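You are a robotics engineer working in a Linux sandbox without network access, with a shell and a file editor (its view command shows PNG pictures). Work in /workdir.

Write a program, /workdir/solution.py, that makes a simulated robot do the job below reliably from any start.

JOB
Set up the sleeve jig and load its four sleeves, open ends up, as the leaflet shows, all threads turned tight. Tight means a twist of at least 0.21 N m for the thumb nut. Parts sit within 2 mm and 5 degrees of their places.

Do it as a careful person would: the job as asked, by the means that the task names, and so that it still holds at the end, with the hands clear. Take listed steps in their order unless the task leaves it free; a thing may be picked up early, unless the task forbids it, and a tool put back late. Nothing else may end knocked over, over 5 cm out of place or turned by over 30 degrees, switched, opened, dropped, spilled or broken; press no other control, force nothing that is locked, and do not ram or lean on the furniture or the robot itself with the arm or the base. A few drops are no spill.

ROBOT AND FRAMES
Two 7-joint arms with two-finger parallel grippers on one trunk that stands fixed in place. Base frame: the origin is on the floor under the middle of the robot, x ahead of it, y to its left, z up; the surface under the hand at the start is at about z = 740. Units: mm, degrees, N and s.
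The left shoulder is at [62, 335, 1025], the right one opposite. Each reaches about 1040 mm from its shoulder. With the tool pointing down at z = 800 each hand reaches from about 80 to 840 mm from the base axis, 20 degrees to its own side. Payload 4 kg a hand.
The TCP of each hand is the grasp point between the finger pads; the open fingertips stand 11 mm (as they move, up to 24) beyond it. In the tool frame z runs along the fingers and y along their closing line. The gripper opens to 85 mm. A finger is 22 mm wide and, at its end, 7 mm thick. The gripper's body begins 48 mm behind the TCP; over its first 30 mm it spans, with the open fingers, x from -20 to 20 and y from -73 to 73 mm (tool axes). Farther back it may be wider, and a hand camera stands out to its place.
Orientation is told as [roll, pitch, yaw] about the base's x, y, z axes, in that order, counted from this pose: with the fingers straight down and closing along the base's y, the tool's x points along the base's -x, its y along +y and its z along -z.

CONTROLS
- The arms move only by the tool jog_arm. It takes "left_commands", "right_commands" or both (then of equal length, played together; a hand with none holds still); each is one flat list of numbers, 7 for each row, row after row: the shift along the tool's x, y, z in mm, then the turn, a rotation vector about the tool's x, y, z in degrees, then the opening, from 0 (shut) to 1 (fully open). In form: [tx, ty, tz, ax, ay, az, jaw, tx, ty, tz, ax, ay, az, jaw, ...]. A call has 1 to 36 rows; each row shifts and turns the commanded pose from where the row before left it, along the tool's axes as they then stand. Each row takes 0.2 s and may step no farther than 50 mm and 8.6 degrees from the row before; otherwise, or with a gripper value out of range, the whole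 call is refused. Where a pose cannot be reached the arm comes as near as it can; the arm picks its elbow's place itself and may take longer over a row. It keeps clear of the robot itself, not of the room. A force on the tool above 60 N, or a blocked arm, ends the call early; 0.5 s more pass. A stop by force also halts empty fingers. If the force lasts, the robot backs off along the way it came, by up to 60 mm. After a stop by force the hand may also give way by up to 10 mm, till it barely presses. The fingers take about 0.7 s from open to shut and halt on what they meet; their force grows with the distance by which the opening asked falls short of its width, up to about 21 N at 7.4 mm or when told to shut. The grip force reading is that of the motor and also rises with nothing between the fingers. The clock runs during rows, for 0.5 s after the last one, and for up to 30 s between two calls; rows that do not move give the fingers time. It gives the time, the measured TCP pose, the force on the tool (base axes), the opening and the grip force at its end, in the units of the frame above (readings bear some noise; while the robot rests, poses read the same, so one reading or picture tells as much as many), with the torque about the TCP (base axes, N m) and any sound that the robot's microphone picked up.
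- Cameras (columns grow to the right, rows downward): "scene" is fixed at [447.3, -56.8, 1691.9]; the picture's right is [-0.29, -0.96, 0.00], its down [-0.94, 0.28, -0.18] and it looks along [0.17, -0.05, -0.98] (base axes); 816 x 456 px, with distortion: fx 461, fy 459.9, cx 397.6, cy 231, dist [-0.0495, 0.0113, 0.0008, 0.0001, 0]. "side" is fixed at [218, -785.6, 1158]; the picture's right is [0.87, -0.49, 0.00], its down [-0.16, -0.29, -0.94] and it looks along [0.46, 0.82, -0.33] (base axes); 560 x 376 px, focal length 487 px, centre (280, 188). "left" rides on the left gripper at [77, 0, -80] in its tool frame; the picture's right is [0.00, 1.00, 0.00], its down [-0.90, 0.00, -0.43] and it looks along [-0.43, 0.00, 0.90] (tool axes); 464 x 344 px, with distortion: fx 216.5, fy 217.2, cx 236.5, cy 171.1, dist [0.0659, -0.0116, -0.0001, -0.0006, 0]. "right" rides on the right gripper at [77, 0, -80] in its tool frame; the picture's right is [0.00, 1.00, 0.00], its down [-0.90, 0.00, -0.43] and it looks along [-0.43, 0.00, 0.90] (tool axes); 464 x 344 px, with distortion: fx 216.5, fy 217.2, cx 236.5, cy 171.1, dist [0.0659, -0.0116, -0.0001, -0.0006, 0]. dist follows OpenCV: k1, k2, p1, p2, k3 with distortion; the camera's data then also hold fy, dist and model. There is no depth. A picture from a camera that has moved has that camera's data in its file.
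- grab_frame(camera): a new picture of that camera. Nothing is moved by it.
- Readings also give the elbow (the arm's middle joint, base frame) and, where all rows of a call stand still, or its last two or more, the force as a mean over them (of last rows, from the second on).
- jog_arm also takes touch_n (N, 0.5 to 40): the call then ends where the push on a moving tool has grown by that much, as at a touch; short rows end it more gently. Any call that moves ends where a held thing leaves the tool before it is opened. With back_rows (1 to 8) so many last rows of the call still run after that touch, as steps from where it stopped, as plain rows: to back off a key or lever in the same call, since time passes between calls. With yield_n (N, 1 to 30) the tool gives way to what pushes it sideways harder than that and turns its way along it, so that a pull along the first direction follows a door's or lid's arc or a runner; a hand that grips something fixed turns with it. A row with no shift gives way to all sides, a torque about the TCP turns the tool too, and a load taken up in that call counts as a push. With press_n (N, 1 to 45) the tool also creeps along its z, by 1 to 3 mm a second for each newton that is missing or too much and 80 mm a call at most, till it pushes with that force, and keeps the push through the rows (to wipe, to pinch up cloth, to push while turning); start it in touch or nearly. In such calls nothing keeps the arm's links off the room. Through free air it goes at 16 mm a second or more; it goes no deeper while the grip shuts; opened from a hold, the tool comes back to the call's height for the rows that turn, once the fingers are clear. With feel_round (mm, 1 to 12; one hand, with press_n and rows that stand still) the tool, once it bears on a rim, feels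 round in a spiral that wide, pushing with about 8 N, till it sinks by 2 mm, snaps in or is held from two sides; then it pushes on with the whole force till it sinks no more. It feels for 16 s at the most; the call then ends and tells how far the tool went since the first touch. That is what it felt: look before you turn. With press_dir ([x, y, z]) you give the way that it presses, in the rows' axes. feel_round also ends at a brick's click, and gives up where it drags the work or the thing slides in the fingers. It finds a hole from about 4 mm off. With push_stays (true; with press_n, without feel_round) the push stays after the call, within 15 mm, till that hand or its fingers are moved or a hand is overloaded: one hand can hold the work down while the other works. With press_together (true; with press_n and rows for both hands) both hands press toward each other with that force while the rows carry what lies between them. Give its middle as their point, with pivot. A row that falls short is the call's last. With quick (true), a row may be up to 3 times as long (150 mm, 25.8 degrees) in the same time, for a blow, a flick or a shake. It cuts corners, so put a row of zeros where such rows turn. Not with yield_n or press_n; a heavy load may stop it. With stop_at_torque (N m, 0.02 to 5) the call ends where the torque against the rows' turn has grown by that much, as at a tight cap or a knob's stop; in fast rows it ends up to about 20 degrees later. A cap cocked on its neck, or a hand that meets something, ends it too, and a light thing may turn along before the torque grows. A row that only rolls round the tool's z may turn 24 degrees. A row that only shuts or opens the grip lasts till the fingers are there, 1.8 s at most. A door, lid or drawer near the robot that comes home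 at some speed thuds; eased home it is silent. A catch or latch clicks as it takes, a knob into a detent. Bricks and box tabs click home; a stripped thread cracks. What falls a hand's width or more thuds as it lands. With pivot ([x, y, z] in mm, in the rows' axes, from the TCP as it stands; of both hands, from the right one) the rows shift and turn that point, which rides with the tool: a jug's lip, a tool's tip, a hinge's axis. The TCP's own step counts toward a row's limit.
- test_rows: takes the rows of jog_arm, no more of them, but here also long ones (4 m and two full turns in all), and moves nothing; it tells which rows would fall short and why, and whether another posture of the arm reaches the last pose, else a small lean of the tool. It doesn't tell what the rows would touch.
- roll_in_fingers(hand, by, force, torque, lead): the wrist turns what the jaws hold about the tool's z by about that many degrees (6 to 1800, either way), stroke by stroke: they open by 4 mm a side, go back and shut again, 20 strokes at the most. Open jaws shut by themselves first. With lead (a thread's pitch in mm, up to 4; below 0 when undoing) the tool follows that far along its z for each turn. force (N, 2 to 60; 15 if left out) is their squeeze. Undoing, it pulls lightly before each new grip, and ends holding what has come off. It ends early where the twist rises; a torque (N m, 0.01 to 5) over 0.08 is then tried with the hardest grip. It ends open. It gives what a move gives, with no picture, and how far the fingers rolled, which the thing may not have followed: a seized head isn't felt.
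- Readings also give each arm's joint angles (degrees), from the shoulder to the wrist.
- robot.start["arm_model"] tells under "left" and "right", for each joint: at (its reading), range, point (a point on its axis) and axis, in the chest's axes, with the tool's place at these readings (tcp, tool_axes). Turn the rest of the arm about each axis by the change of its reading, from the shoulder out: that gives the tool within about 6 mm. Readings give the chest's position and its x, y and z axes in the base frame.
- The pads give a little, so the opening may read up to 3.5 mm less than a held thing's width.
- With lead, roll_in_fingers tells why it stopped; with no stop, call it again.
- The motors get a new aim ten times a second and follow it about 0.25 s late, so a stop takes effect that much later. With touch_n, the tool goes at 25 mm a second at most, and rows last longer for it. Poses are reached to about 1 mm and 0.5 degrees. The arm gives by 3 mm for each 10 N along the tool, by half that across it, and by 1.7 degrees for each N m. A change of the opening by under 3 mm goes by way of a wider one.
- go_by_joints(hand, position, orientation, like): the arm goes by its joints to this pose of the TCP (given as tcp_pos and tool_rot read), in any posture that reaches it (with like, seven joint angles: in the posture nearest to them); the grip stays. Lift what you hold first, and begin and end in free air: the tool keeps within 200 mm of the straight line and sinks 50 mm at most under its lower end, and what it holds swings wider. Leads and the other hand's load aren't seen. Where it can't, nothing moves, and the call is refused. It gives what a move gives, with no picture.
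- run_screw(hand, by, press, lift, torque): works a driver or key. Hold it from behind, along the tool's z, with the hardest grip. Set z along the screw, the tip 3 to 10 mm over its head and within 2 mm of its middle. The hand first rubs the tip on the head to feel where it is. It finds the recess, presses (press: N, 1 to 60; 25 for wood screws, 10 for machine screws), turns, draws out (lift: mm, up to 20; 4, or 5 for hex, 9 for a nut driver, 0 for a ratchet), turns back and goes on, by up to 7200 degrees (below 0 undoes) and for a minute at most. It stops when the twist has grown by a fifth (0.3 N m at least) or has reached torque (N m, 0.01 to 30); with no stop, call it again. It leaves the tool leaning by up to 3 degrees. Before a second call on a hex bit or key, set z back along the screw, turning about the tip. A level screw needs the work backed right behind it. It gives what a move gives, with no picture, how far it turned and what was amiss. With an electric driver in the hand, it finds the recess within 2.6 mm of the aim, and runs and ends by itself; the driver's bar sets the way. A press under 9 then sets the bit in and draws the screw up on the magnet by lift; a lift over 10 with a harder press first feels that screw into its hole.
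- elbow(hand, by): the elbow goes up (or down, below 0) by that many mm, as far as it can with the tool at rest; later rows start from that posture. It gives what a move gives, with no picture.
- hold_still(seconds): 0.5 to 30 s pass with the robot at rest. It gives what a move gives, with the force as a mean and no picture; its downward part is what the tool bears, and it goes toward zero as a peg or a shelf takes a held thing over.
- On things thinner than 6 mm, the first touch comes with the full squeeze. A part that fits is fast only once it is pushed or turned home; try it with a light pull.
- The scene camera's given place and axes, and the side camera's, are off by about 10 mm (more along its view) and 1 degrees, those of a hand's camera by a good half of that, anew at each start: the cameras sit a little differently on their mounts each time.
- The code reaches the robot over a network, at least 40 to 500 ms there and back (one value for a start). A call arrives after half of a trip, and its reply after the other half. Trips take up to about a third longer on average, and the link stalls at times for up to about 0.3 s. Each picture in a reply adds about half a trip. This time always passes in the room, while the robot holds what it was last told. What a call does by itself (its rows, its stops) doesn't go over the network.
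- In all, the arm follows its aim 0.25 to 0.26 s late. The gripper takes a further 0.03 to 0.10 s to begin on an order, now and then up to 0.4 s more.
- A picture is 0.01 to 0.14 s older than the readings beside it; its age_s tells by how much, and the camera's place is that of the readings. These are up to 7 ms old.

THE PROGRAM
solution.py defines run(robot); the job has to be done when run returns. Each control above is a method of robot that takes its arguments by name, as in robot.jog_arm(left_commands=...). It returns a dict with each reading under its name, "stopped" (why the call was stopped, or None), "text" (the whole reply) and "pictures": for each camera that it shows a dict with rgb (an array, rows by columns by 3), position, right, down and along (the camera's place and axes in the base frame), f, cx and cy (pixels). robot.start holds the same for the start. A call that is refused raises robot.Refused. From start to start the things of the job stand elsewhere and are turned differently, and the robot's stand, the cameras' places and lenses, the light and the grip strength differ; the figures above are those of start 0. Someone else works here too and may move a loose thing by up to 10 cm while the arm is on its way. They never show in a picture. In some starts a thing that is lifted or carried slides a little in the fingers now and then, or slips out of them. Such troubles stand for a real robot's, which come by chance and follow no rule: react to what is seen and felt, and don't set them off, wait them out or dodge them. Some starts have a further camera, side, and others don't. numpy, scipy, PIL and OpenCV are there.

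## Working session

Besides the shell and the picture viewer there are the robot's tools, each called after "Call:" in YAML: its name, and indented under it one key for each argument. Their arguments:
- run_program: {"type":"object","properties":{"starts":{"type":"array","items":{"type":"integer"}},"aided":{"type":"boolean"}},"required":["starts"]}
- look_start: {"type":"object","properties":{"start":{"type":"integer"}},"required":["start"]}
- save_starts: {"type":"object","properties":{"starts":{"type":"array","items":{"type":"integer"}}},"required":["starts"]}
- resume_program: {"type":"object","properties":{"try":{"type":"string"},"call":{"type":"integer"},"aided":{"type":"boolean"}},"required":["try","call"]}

Start 0 reads:
clock: 0.0
left_tcp_pos: [453.0, 78.6, 1091.6]
left_tool_rot: [0.0, 0.0, 0.0]
left_wrist_force: [-0.1, -0.1, -0.1]
left_ft_torque: [-0.01, 0.0, 0.0]
left_opening: 85.3
left_gripper_force: 0.0
left_joint angles: [19.0, 22.9, -21.6, 71.0, 8.2, 87.6, 140.6]
left_elbow: [215.1, 281.7, 1412.9]
right_tcp_pos: [399.2, -228.0, 1114.6]
right_tool_rot: [0.0, -0.1, 0.0]
right_wrist_force: [0.8, -0.7, 0.4]
right_ft_torque: [0.0, 0.0, 0.02]
right_opening: 85.2
right_gripper_force: 0.0
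right_joint angles: [-40.3, 18.1, -76.8, 86.6, 17.6, 89.1, 144.0]
right_elbow: [149.9, -416.8, 1427.7]
chest position: [0.0, -0.0, 1024.7]
chest axes: [[1.0, 0.0004, 0.0], [-0.0004, 1.0, 0.0], [0.0, 0.0, 1.0]]
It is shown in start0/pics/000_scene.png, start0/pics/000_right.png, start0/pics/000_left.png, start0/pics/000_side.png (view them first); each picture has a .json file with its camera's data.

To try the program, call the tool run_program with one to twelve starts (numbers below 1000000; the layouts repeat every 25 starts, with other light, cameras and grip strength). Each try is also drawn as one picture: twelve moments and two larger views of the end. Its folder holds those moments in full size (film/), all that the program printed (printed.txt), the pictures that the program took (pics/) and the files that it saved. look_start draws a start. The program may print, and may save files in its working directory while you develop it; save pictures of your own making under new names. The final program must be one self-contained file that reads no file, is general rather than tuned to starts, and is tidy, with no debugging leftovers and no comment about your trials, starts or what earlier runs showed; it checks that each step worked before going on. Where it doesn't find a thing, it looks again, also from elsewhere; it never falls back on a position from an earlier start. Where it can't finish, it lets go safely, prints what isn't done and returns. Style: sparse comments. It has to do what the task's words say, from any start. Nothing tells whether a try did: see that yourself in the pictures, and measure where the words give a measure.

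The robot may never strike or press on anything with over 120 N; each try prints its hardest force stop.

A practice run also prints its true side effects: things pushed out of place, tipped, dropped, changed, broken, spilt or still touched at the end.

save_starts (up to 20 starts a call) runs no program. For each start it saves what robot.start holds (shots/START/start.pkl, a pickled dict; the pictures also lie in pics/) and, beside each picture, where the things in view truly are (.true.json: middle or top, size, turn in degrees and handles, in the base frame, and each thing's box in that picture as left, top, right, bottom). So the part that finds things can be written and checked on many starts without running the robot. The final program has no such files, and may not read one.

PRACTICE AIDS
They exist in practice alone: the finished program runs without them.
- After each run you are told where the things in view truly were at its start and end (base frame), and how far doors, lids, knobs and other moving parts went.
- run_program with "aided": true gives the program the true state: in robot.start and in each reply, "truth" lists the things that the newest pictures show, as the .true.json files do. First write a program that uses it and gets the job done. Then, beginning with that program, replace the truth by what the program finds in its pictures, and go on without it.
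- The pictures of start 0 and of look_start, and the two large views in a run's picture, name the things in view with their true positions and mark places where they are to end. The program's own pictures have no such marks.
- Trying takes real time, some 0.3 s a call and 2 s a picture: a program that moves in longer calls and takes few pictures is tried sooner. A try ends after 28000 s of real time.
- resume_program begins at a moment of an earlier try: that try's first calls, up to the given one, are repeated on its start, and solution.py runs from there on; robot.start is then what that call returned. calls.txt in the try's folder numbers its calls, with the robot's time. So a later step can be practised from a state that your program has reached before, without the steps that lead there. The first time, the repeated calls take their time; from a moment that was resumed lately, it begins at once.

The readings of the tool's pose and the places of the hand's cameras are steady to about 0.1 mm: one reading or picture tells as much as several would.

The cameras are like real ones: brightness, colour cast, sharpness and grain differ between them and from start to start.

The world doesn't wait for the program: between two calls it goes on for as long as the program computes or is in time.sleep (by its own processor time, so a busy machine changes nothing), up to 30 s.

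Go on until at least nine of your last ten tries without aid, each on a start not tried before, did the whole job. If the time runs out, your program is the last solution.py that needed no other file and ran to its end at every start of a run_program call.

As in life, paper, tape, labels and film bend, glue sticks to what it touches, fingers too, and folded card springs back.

```bash
cd /workdir; ls -laR . | head -50; for f in start0/pics/*.json; do echo $f; cat $f; echo; done; nproc; python3 -V
```

```text
.:
total 16
drwxr-xr-x  4 agent agent 4096 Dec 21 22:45 .
drwxr-xr-x 22 root  root  4096 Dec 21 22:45 ..
drwxr-xr-x  2 agent agent 4096 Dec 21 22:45 pics
drwxr-xr-x  3 agent agent 4096 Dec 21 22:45 start0

./pics:
total 8
drwxr-xr-x 2 agent agent 4096 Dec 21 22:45 .
drwxr-xr-x 4 agent agent 4096 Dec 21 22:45 ..

./start0:
total 12
drwxr-xr-x 3 agent agent 4096 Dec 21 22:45 .
drwxr-xr-x 4 agent agent 4096 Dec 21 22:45 ..
drwxr-xr-x 2 agent agent 4096 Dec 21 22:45 pics

./start0/pics:
total 1176
drwxr-xr-x 2 agent agent   4096 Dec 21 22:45 .
drwxr-xr-x 3 agent agent   4096 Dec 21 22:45 ..
-rw-r--r-- 1 agent agent    270 Jan  1  1970 000_left.json
-rw-r--r-- 1 agent agent 187397 Jan  1  1970 000_left.png
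-rw-r--r-- 1 agent agent    270 Jan  1  1970 000_right.json
-rw-r--r-- 1 agent agent 205195 Jan  1  1970 000_right.png
-rw-r--r-- 1 agent agent    275 Jan  1  1970 000_scene.json
-rw-r--r-- 1 agent agent 490235 Jan  1  1970 000_scene.png
-rw-r--r-- 1 agent agent    196 Jan  1  1970 000_side.json
-rw-r--r-- 1 agent agent 288982 Jan  1  1970 000_side.png
start0/pics/000_left.json
{"position": [377.0, 79.2, 1171.1], "right": [0.0, 1.0, -0.0005], "down": [0.9023, 0.0002, 0.4311], "along": [0.4311, -0.0005, -0.9023], "f": 216.5, "cx": 236.5, "cy": 171.1, "fy": 217.2, "dist": [0.0659, -0.0116, -0.0001, -0.0006, 0], "model": "radial", "age_s": 0.029}
start0/pics/000_right.json
{"position": [322.8, -228.1, 1194.5], "right": [0.0004, 1.0, 0.0002], "down": [0.9017, -0.0005, 0.4324], "along": [0.4324, 0.0, -0.9017], "f": 216.5, "cx": 236.5, "cy": 171.1, "fy": 217.2, "dist": [0.0659, -0.0116, -0.0001, -0.0006, 0], "model": "radial", "age_s": 0.03}
start0/pics/000_scene.json
{"position": [447.3, -56.8, 1691.9], "right": [-0.2864, -0.9581, 0.0], "down": [-0.9424, 0.2817, -0.1802], "along": [0.1727, -0.0516, -0.9836], "f": 461.0, "cx": 397.6, "cy": 231.0, "fy": 459.9, "dist": [-0.0495, 0.0113, 0.0008, 0.0001, 0], "model": "radial", "age_s": 0.048}
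start0/pics/000_side.json
{"position": [218.0, -785.6, 1158.0], "right": [0.8708, -0.4916, 0.0], "down": [-0.1638, -0.2903, -0.9428], "along": [0.4635, 0.821, -0.3333], "f": 487.2, "cx": 280.0, "cy": 188.0, "age_s": 0.044}
2
Python 3.13.15
```

View /workdir/start0/pics/000_scene.png

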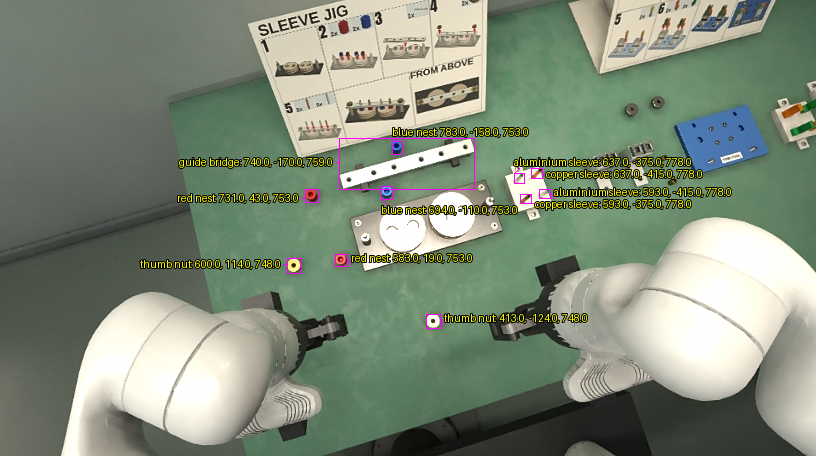

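View /workdir/start0/pics/000_right.png

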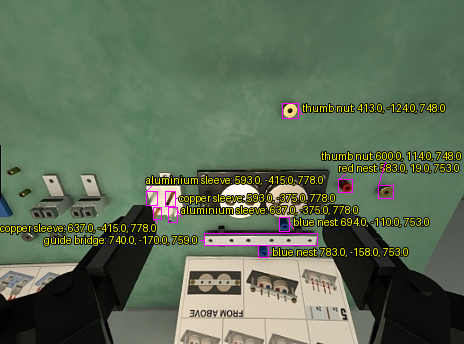

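View /workdir/start0/pics/000_left.png

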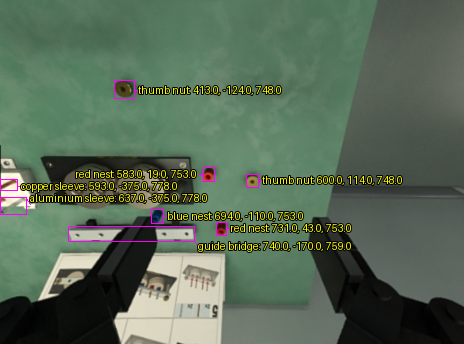

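View /workdir/start0/pics/000_side.png

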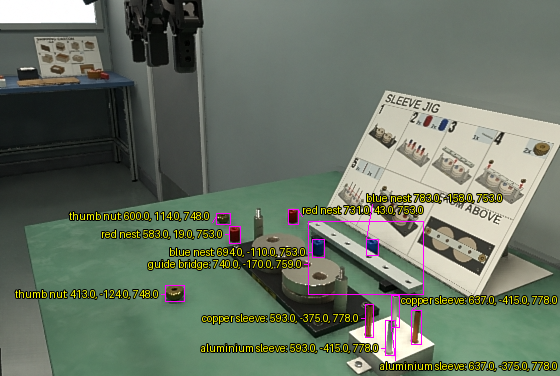

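Call:
save_starts:
  starts: [0,1,2,3,4,5,6,7,8,9,10,11,12,13,14,15,16,17,18,19]

```text
shots/0: start.pkl, pics/000_scene.true.json, pics/000_right.true.json, pics/000_left.true.json, pics/000_side.true.json
shots/1: start.pkl, pics/000_scene.true.json, pics/000_right.true.json, pics/000_left.true.json, pics/000_side.true.json
shots/2: start.pkl, pics/000_scene.true.json, pics/000_right.true.json, pics/000_left.true.json, pics/000_side.true.json
shots/3: start.pkl, pics/000_scene.true.json, pics/000_right.true.json, pics/000_left.true.json, pics/000_side.true.json
shots/4: start.pkl, pics/000_scene.true.json, pics/000_right.true.json, pics/000_left.true.json, pics/000_side.true.json
shots/5: start.pkl, pics/000_scene.true.json, pics/000_right.true.json, pics/000_left.true.json, pics/000_side.true.json
shots/6: start.pkl, pics/000_scene.true.json, pics/000_right.true.json, pics/000_left.true.json, pics/000_side.true.json
shots/7: start.pkl, pics/000_scene.true.json, pics/000_right.true.json, pics/000_left.true.json, pics/000_side.true.json
shots/8: start.pkl, pics/000_scene.true.json, pics/000_right.true.json, pics/000_left.true.json, pics/000_side.true.json
shots/9: start.pkl, pics/000_scene.true.json, pics/000_right.true.json, pics/000_left.true.json, pics/000_side.true.json
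shots/10: start.pkl, pics/000_scene.true.json, pics/000_right.true.json, pics/000_left.true.json, pics/000_side.true.json
shots/11: start.pkl, pics/000_scene.true.json, pics/000_right.true.json, pics/000_left.true.json, pics/000_side.true.json
shots/12: start.pkl, pics/000_scene.true.json, pics/000_right.true.json, pics/000_left.true.json, pics/000_side.true.json
shots/13: start.pkl, pics/000_scene.true.json, pics/000_right.true.json, pics/000_left.true.json, pics/000_side.true.json
shots/14: start.pkl, pics/000_scene.true.json, pics/000_right.true.json, pics/000_left.true.json, pics/000_side.true.json
shots/15: start.pkl, pics/000_scene.true.json, pics/000_right.true.json, pics/000_left.true.json, pics/000_side.true.json
shots/16: start.pkl, pics/000_scene.true.json, pics/000_right.true.json, pics/000_left.true.json, pics/000_side.true.json
shots/17: start.pkl, pics/000_scene.true.json, pics/000_right.true.json, pics/000_left.true.json, pics/000_side.true.json
shots/18: start.pkl, pics/000_scene.true.json, pics/000_right.true.json, pics/000_left.true.json, pics/000_side.true.json
shots/19: start.pkl, pics/000_scene.true.json, pics/000_right.true.json, pics/000_left.true.json, pics/000_side.true.json
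```

```bash
cd /workdir; ls -R shots | head -40; ls pics | head; cat shots/0/pics/*scene*.true.json
```

```text
shots:
0
1
10
11
12
13
14
15
16
17
18
19
2
3
4
5
6
7
8
9

shots/0:
pics
start.pkl

shots/0/pics:
000_left.json
000_left.png
000_left.true.json
000_right.json
000_right.png
000_right.true.json
000_scene.json
000_scene.png
000_scene.true.json
000_side.json
000_side.png
000_side.true.json

{"time_s": 0.0, "things": [{"name": "blue nest", "centre": [694.0, -110.0, 753.0], "size": [22.0, 22.0, 26.0], "yaw": -33.0, "tilt": 0, "foot_top_z": [740.0, 766.0], "box": [381, 186, 392, 199]}, {"name": "aluminium sleeve", "centre": [593.0, -415.0, 778.0], "size": [8.0, 8.0, 65.0], "yaw": 90.0, "tilt": 0, "foot_top_z": [746.0, 811.0], "box": [539, 189, 550, 198]}, {"name": "red nest", "centre": [731.0, 43.0, 753.0], "size": [22.0, 22.0, 26.0], "yaw": -24.0, "tilt": 0, "foot_top_z": [740.0, 766.0], "box": [305, 189, 318, 202]}, {"name": "copper sleeve", "centre": [593.0, -375.0, 778.0], "size": [8.0, 8.0, 65.0], "yaw": 90.0, "tilt": 0, "foot_top_z": [746.0, 811.0], "box": [520, 194, 531, 203]}, {"name": "blue nest", "centre": [783.0, -158.0, 753.0], "size": [22.0, 22.0, 26.0], "yaw": 166.0, "tilt": 0, "foot_top_z": [740.0, 766.0], "box": [392, 141, 402, 154]}, {"name": "aluminium sleeve", "centre": [637.0, -375.0, 778.0], "size": [8.0, 8.0, 65.0], "yaw": 90.0, "tilt": 0, "foot_top_z": [746.0, 811.0], "box": [514, 173, 524, 183]}, {"name": "red nest", "centre": [583.0, 19.0, 753.0], "size": [22.0, 22.0, 26.0], "yaw": 153.0, "tilt": 0, "foot_top_z": [740.0, 766.0], "box": [335, 254, 347, 266]}, {"name": "copper sleeve", "centre": [637.0, -415.0, 778.0], "size": [8.0, 8.0, 65.0], "yaw": 90.0, "tilt": 0, "foot_top_z": [746.0, 811.0], "box": [531, 168, 542, 178]}, {"name": "guide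 bridge", "centre": [740.0, -170.0, 759.0], "size": [288.0, 30.0, 10.0], "yaw": -90.0, "tilt": 0, "foot_top_z": [754.0, 764.0], "box": [339, 138, 474, 189]}, {"name": "thumb nut", "centre": [600.0, 114.0, 748.0], "size": [28.0, 28.0, 16.0], "yaw": 58.0, "tilt": 0, "foot_top_z": [740.0, 756.0], "box": [287, 258, 301, 273]}, {"name": "thumb nut", "centre": [413.0, -124.0, 748.0], "size": [28.0, 28.0, 16.0], "yaw": 79.0, "tilt": 0, "foot_top_z": [740.0, 756.0], "box": [426, 314, 440, 328]}]}
```

Call:
save_starts:
  starts: [20,21,22,23,24]

```text
shots/20: start.pkl, pics/000_scene.true.json, pics/000_right.true.json, pics/000_left.true.json, pics/000_side.true.json
shots/21: start.pkl, pics/000_scene.true.json, pics/000_right.true.json, pics/000_left.true.json, pics/000_side.true.json
shots/22: start.pkl, pics/000_scene.true.json, pics/000_right.true.json, pics/000_left.true.json, pics/000_side.true.json
shots/23: start.pkl, pics/000_scene.true.json, pics/000_right.true.json, pics/000_left.true.json, pics/000_side.true.json
shots/24: start.pkl, pics/000_scene.true.json, pics/000_right.true.json, pics/000_left.true.json, pics/000_side.true.json
```

```bash
cd /workdir; cat > /tmp/a.py <<'E'
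import pickle, numpy as np, json
s=pickle.load(open('shots/0/start.pkl','rb'))
for k,v in s.items():
    if k=='pictures':
        for c,p in v.items(): print(c,{a:(b if a!='rgb' else b.shape) for a,b in p.items()})
    else: print(k,repr(v))
E
python3 /tmp/a.py
python3 - <<'E'
from PIL import Image
for n in range(0,20,6):
    W=Image.new('RGB',(816*2,456*3))
    for i in range(6):
        try: W.paste(Image.open(f'/workdir/shots/{n+i}/pics/000_scene.png'),(816*(i%2),456*(i//2)))
        except Exception as e: print(e)
    W.save(f'/tmp/m{n}.png')
E
```

```text
stopped None
text 'clock: 0.0\nleft_tcp_pos: [453.0, 78.6, 1091.6]\nleft_tool_rot: [0.0, 0.0, 0.0]\nleft_wrist_force: [-0.1, -0.1, -0.1]\nleft_ft_torque: [-0.01, 0.0, 0.0]\nleft_opening: 85.3\nleft_gripper_force: 0.0\nleft_joint angles: [19.0, 22.9, -21.6, 71.0, 8.2, 87.6, 140.6]\nleft_elbow: [215.1, 281.7, 1412.9]\nright_tcp_pos: [399.2, -228.0, 1114.6]\nright_tool_rot: [0.0, -0.1, 0.0]\nright_wrist_force: [0.8, -0.7, 0.4]\nright_ft_torque: [0.0, 0.0, 0.02]\nright_opening: 85.2\nright_gripper_force: 0.0\nright_joint angles: [-40.3, 18.1, -76.8, 86.6, 17.6, 89.1, 144.0]\nright_elbow: [149.9, -416.8, 1427.7]\nchest position: [0.0, -0.0, 1024.7]\nchest axes: [[1.0, 0.0004, 0.0], [-0.0004, 1.0, 0.0], [0.0, 0.0, 1.0]]'
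clock 0.0
left_tcp_pos [453.0, 78.6, 1091.6]
left_tool_rot [0.0, 0.0, 0.0]
left_wrist_force [-0.1, -0.1, -0.1]
left_ft_torque [-0.01, 0.0, 0.0]
left_opening 85.3
left_gripper_force 0.0
left_joint angles [19.0, 22.9, -21.6, 71.0, 8.2, 87.6, 140.6]
left_elbow [215.1, 281.7, 1412.9]
right_tcp_pos [399.2, -228.0, 1114.6]
right_tool_rot [0.0, -0.1, 0.0]
right_wrist_force [0.8, -0.7, 0.4]
right_ft_torque [0.0, 0.0, 0.02]
right_opening 85.2
right_gripper_force 0.0
right_joint angles [-40.3, 18.1, -76.8, 86.6, 17.6, 89.1, 144.0]
right_elbow [149.9, -416.8, 1427.7]
chest position [0.0, -0.0, 1024.7]
chest axes [[1.0, 0.0004, 0.0], [-0.0004, 1.0, 0.0], [0.0, 0.0, 1.0]]
scene {'position': array([ 447.3,  -56.8, 1691.9]), 'right': array([-0.2864, -0.9581,  0.    ]), 'down': array([-0.9424,  0.2817, -0.1802]), 'along': array([ 0.1727, -0.0516, -0.9836]), 'f': 461.0, 'cx': 397.6, 'cy': 231.0, 'fy': 459.9, 'dist': array([-0.0495,  0.0113,  0.0008,  0.0001,  0.    ]), 'model': 'radial', 'age_s': 0.048, 'rgb': (456, 816, 3)}
right {'position': array([ 322.8, -228.1, 1194.5]), 'right': array([4.e-04, 1.e+00, 2.e-04]), 'down': array([ 9.017e-01, -5.000e-04,  4.324e-01]), 'along': array([ 0.4324,  0.    , -0.9017]), 'f': 216.5, 'cx': 236.5, 'cy': 171.1, 'fy': 217.2, 'dist': array([ 0.0659, -0.0116, -0.0001, -0.0006,  0.    ]), 'model': 'radial', 'age_s': 0.03, 'rgb': (344, 464, 3)}
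left {'position': array([ 377. ,   79.2, 1171.1]), 'right': array([ 0.e+00,  1.e+00, -5.e-04]), 'down': array([9.023e-01, 2.000e-04, 4.311e-01]), 'along': array([ 4.311e-01, -5.000e-04, -9.023e-01]), 'f': 216.5, 'cx': 236.5, 'cy': 171.1, 'fy': 217.2, 'dist': array([ 0.0659, -0.0116, -0.0001, -0.0006,  0.    ]), 'model': 'radial', 'age_s': 0.029, 'rgb': (344, 464, 3)}
side {'position': array([ 218. , -785.6, 1158. ]), 'right': array([ 0.8708, -0.4916,  0.    ]), 'down': array([-0.1638, -0.2903, -0.9428]), 'along': array([ 0.4635,  0.821 , -0.3333]), 'f': 487.2, 'cx': 280.0, 'cy': 188.0, 'age_s': 0.044, 'rgb': (376, 560, 3)}
arm_model {'left': {'at': [19.02, 22.86, -21.56, 71.03, 8.22, 87.58, 140.61], 'range': [[-175.0, 175.0], [-126.0, 126.0], [-175.0, 175.0], [2.0, 145.0], [-175.0, 175.0], [-117.0, 117.0], [-175.0, 175.0]], 'point': [[60.0, 330.0, -128.4], [61.8, 335.1, 0.0], [141.1, 314.5, 193.9], [214.4, 282.9, 388.6], [371.4, 146.0, 380.7], [453.1, 78.7, 376.3], [453.0, 78.5, 208.8]], 'axis': [[0.0, 0.0, -1.0], [0.3258, 0.9454, 0.0], [0.3673, -0.1266, 0.9214], [0.6231, 0.769, -0.1427], [0.7724, -0.6337, -0.0422], [0.6343, 0.7731, 0.0001], [0.0001, 0.0, -1.0]], 'slides': [False, False, False, False, False, False, False], 'tcp': [453.1, 78.5, 66.8], 'tool_axes': [[-1.0, -0.0004, -0.0001], [-0.0004, 1.0, 0.0], [0.0001, 0.0, -1.0]]}, 'right': {'at': [-40.32, 18.07, -76.75, 86.62, 17.6, 89.06, 143.99], 'range': [[-175.0, 175.0], [-126.0, 126.0], [-175.0, 175.0], [2.0, 145.0], [-175.0, 175.0], [-117.0, 117.0], [-175.0, 175.0]], 'point': [[60.0, -330.0, -128.4], [56.5, -334.1, 0.0], [102.1, -381.2, 200.0], [148.3, -418.5, 401.9], [313.3, -290.9, 400.7], [398.9, -228.5, 399.2], [399.0, -228.3, 231.7]], 'axis': [[0.0, 0.0, 1.0], [0.6471, 0.7624, 0.0], [-0.2365, 0.2007, -0.9507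], [-0.5572, 0.7736, 0.3019], [-0.8086, -0.5882, 0.0149], [-0.5883, 0.8086, -0.0005], [-0.0015, -0.0005, 1.0]], 'slides': [False, False, False, False, False, False, False], 'tcp': [399.2, -228.2, 89.7], 'tool_axes': [[-1.0, -0.0004, -0.0015], [-0.0004, 1.0, 0.0005], [0.0015, 0.0005, -1.0]]}}
```

View /tmp/m0.png

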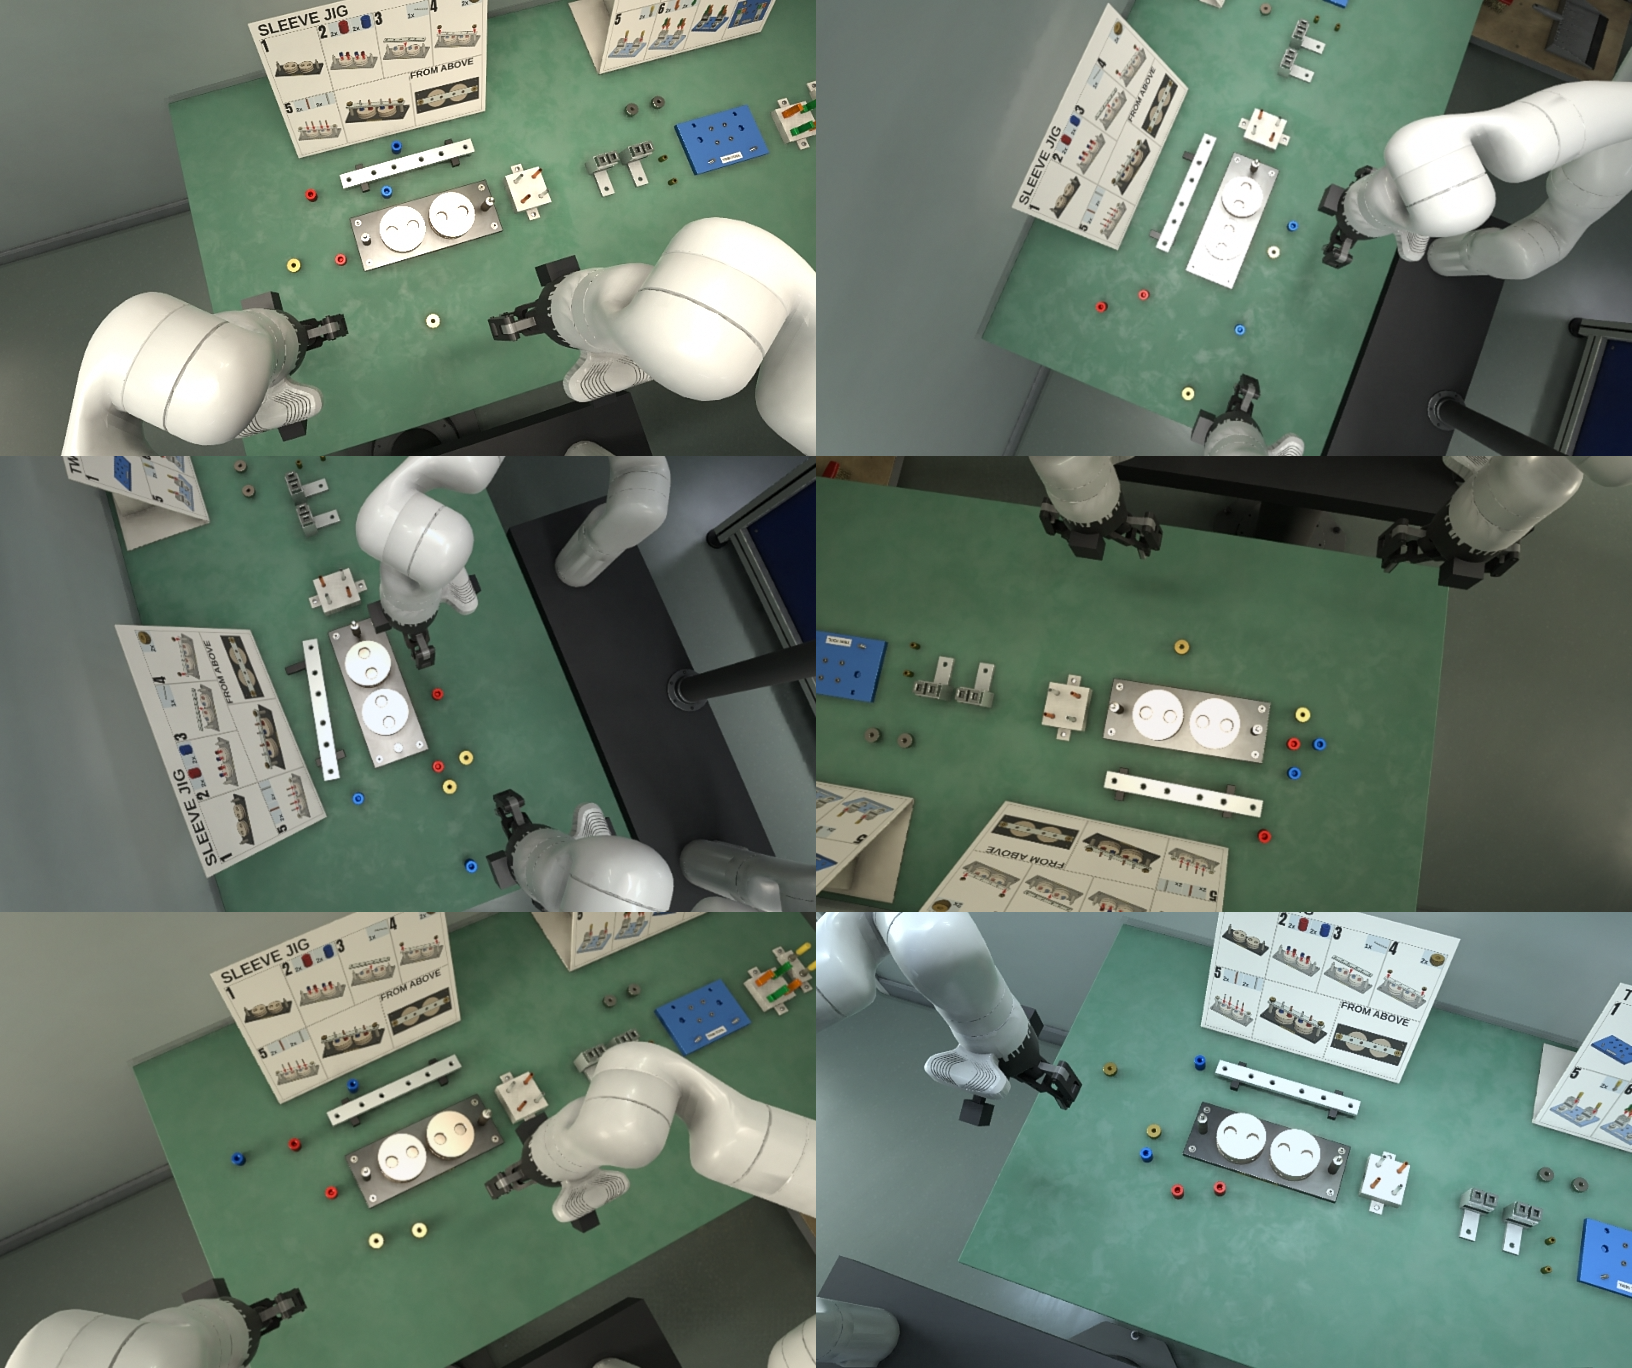

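View /tmp/m6.png

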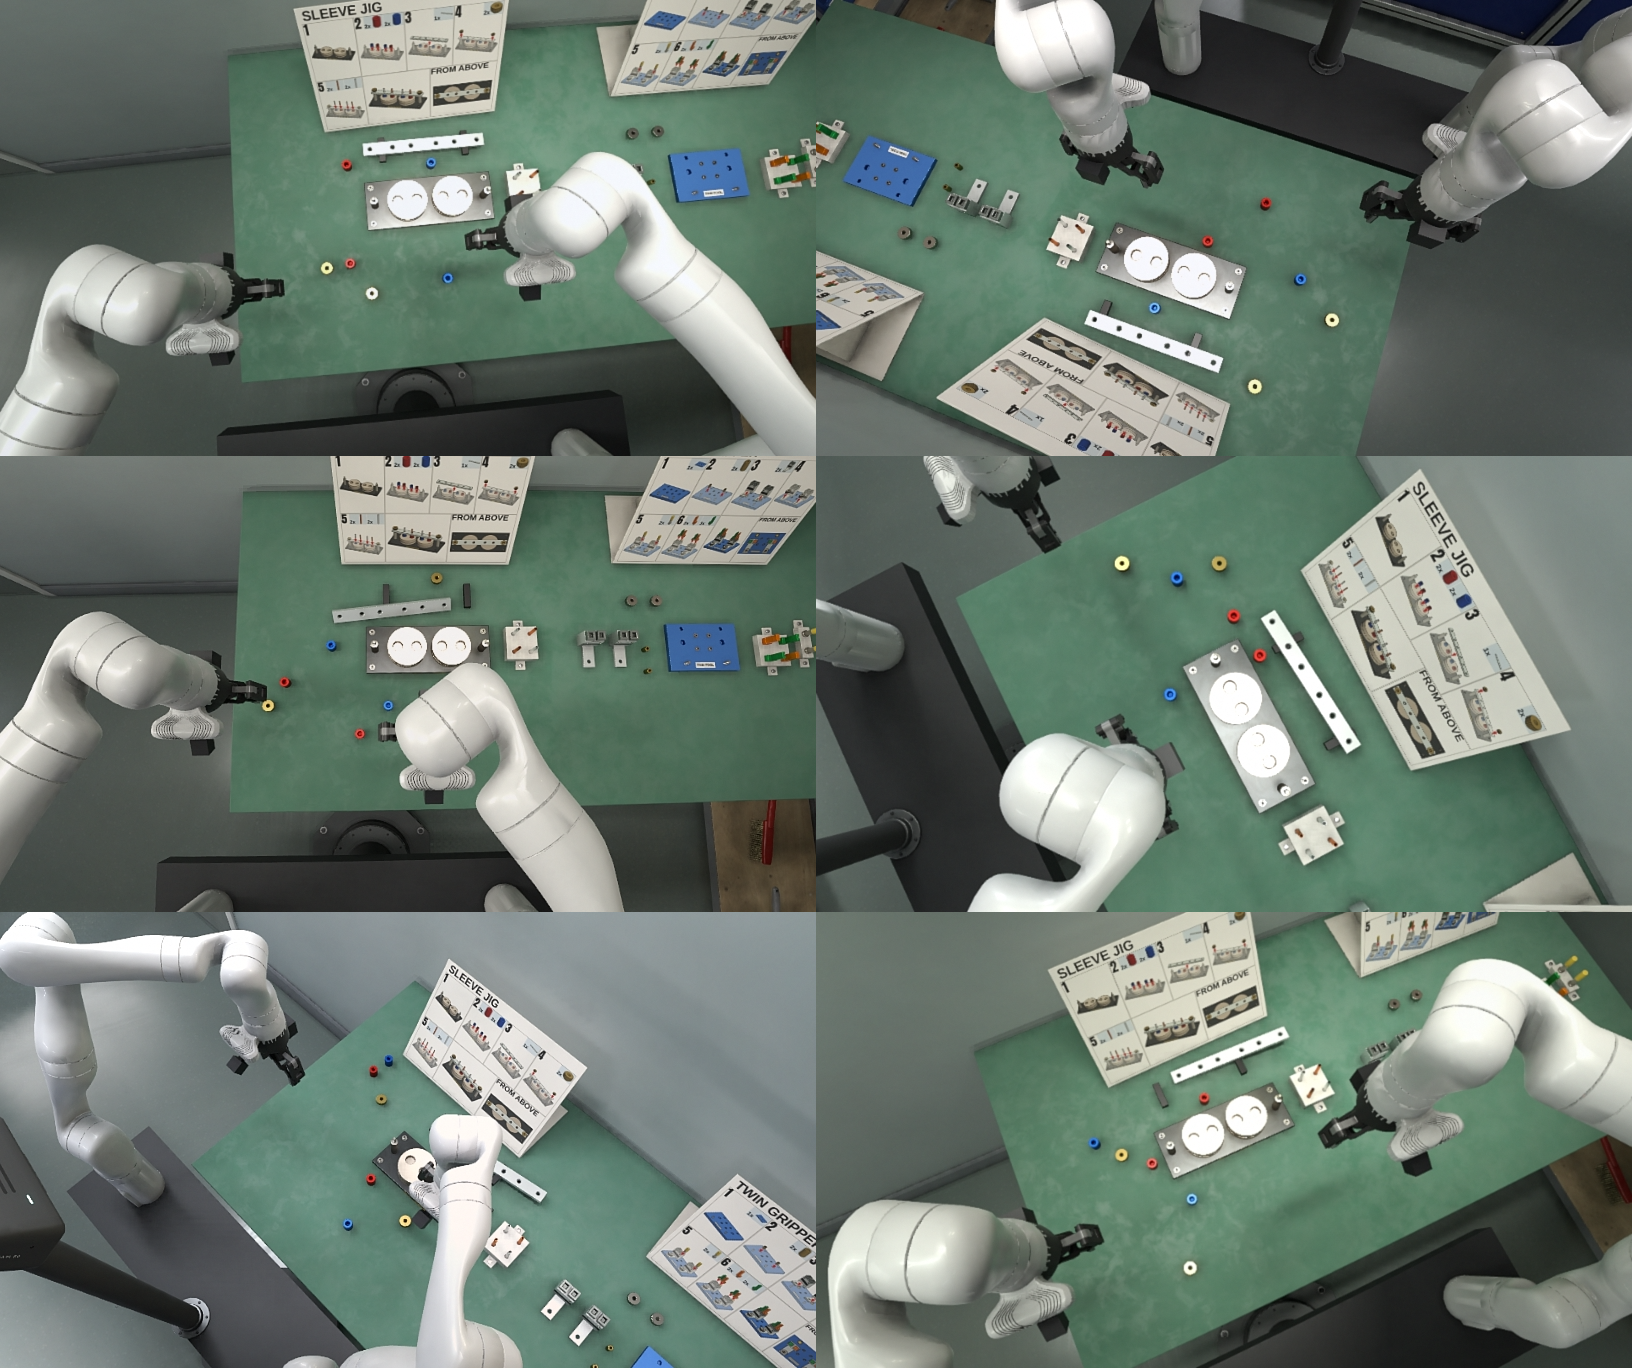

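```bash
cd /workdir; cat > /tmp/a.py <<'E'
import pickle, numpy as np, json,glob
for n in range(25):
    s=pickle.load(open(f'shots/{n}/start.pkl','rb'))
    T={}
    for f in glob.glob(f'shots/{n}/pics/*.true.json'):
        for t in json.load(open(f))['things']:
            T[(t['name'],tuple(t['centre']))]=t
    print(n, list(s['pictures']), s['left_tcp_pos'], s['right_tcp_pos'], s['left_tool_rot'], s['right_tool_rot'], 'chest',s['chest position'], s['chest axes'][0], 'scene', s['pictures']['scene']['position'], s['pictures']['scene']['f'], 'hand f', s['pictures']['left']['f'], s['pictures']['right']['f'],s['pictures']['left']['rgb'].shape)
    print('    ', '; '.join(f"{k[0][:3]+k[0].split()[1][:2]} {int(k[1][0])},{int(k[1][1])},{int(k[1][2])}"+(f" yaw{t['yaw']} t{t['tilt']}" if 'bridge' in k[0] or t['tilt'] else '') for k,t in sorted(T.items())))
E
python3 /tmp/a.py
```

```text
0 ['scene', 'right', 'left', 'side'] [453.0, 78.6, 1091.6] [399.2, -228.0, 1114.6] [0.0, 0.0, 0.0] [0.0, -0.1, 0.0] chest [0.0, -0.0, 1024.7] [1.0, 0.0004, 0.0] scene [ 447.3  -56.8 1691.9] 461.0 hand f 216.5 216.5 (344, 464, 3)
     alusl 593,-415,778; alusl 637,-375,778; blune 694,-110,753; blune 783,-158,753; copsl 593,-375,778; copsl 637,-415,778; guibr 740,-170,759 yaw-90.0 t0; redne 583,19,753; redne 731,43,753; thunu 413,-124,748; thunu 600,114,748
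1 ['scene', 'right', 'left', 'side'] [446.1, 111.5, 1089.3] [400.9, -225.8, 1111.7] [0.0, 0.0, 0.0] [0.0, -0.1, 0.0] chest [0.1, -0.1, 1024.8] [1.0, 0.0, 0.0] scene [ 552.4  -56.  1804.6] 468.5 hand f 216.5 216.5 (344, 464, 3)
     alusl 543,-465,778; alusl 587,-425,778; blune 423,-256,753; blune 449,6,753; copsl 543,-425,778; copsl 587,-465,778; guibr 677,-237,759 yaw-90.0 t0; redne 677,15,753; redne 754,76,753; thunu 441,-185,748; thunu 502,179,748
2 ['scene', 'right', 'left', 'side'] [451.2, 89.0, 1063.6] [481.4, -252.5, 1025.3] [0.0, 0.0, 0.0] [0.0, 0.0, 0.0] chest [0.1, 0.1, 1025.0] [1.0, 0.0004, 0.0] scene [ 565.1  -63.2 1761.4] 494.8 hand f 216.5 216.5 (344, 464, 3)Traceback (most recent call last):
  File "/tmp/a.py", line 9, in <module>
    print('    ', '; '.join(f"{k[0][:3]+k[0].split()[1][:2]} {int(k[1][0])},{int(k[1][1])},{int(k[1][2])}"+(f" yaw{t['yaw']} t{t['tilt']}" if 'bridge' in k[0] or t['tilt'] else '') for k,t in sorted(T.items())))
                  ~~~~~~~~~^^^^^^^^^^^^^^^^^^^^^^^^^^^^^^^^^^^^^^^^^^^^^^^^^^^^^^^^^^^^^^^^^^^^^^^^^^^^^^^^^^^^^^^^^^^^^^^^^^^^^^^^^^^^^^^^^^^^^^^^^^^^^^^^^^^^^^^^^^^^^^^^^^^^^^^^^^^^^^^^^^^^^^^^^^^^^^^^^^^^^^^
  File "/tmp/a.py", line 9, in <genexpr>
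    print('    ', '; '.join(f"{k[0][:3]+k[0].split()[1][:2]} {int(k[1][0])},{int(k[1][1])},{int(k[1][2])}"+(f" yaw{t['yaw']} t{t['tilt']}" if 'bridge' in k[0] or t['tilt'] else '') for k,t in sorted(T.items())))
                                        ~~~~~~~~~~~~^^^
IndexError: list index out of range
```

Call:
look_start:
  start: 8

```text
clock: 0.0
left_tcp_pos: [507.2, 195.3, 1049.4]
left_tool_rot: [0.0, 0.0, 0.1]
left_wrist_force: [0.3, 0.4, 0.0]
left_ft_torque: [-0.01, 0.01, 0.01]
left_opening: 85.0
left_gripper_force: 0.0
left_joint angles: [-9.6, 27.8, -43.2, 77.1, 18.8, 82.3, 147.2]
left_elbow: [249.6, 371.5, 1399.9]
right_tcp_pos: [440.8, -130.8, 1092.6]
right_tool_rot: [0.0, 0.0, 0.0]
right_wrist_force: [0.4, 0.2, -0.4]
right_ft_torque: [-0.01, -0.02, -0.02]
right_opening: 85.4
right_gripper_force: 0.0
right_joint angles: [4.7, 19.1, -33.0, 78.0, 10.3, 85.9, 143.0]
right_elbow: [194.3, -326.6, 1426.3]
chest position: [-0.1, -0.0, 1024.7]
chest axes: [[1.0, 0.0004, 0.0], [-0.0004, 1.0, 0.0], [0.0, 0.0, 1.0]]
pictures: runs/003_start8/pics/000_scene.png, runs/003_start8/pics/000_right.png, runs/003_start8/pics/000_left.png, runs/003_start8/pics/000_side.png
```

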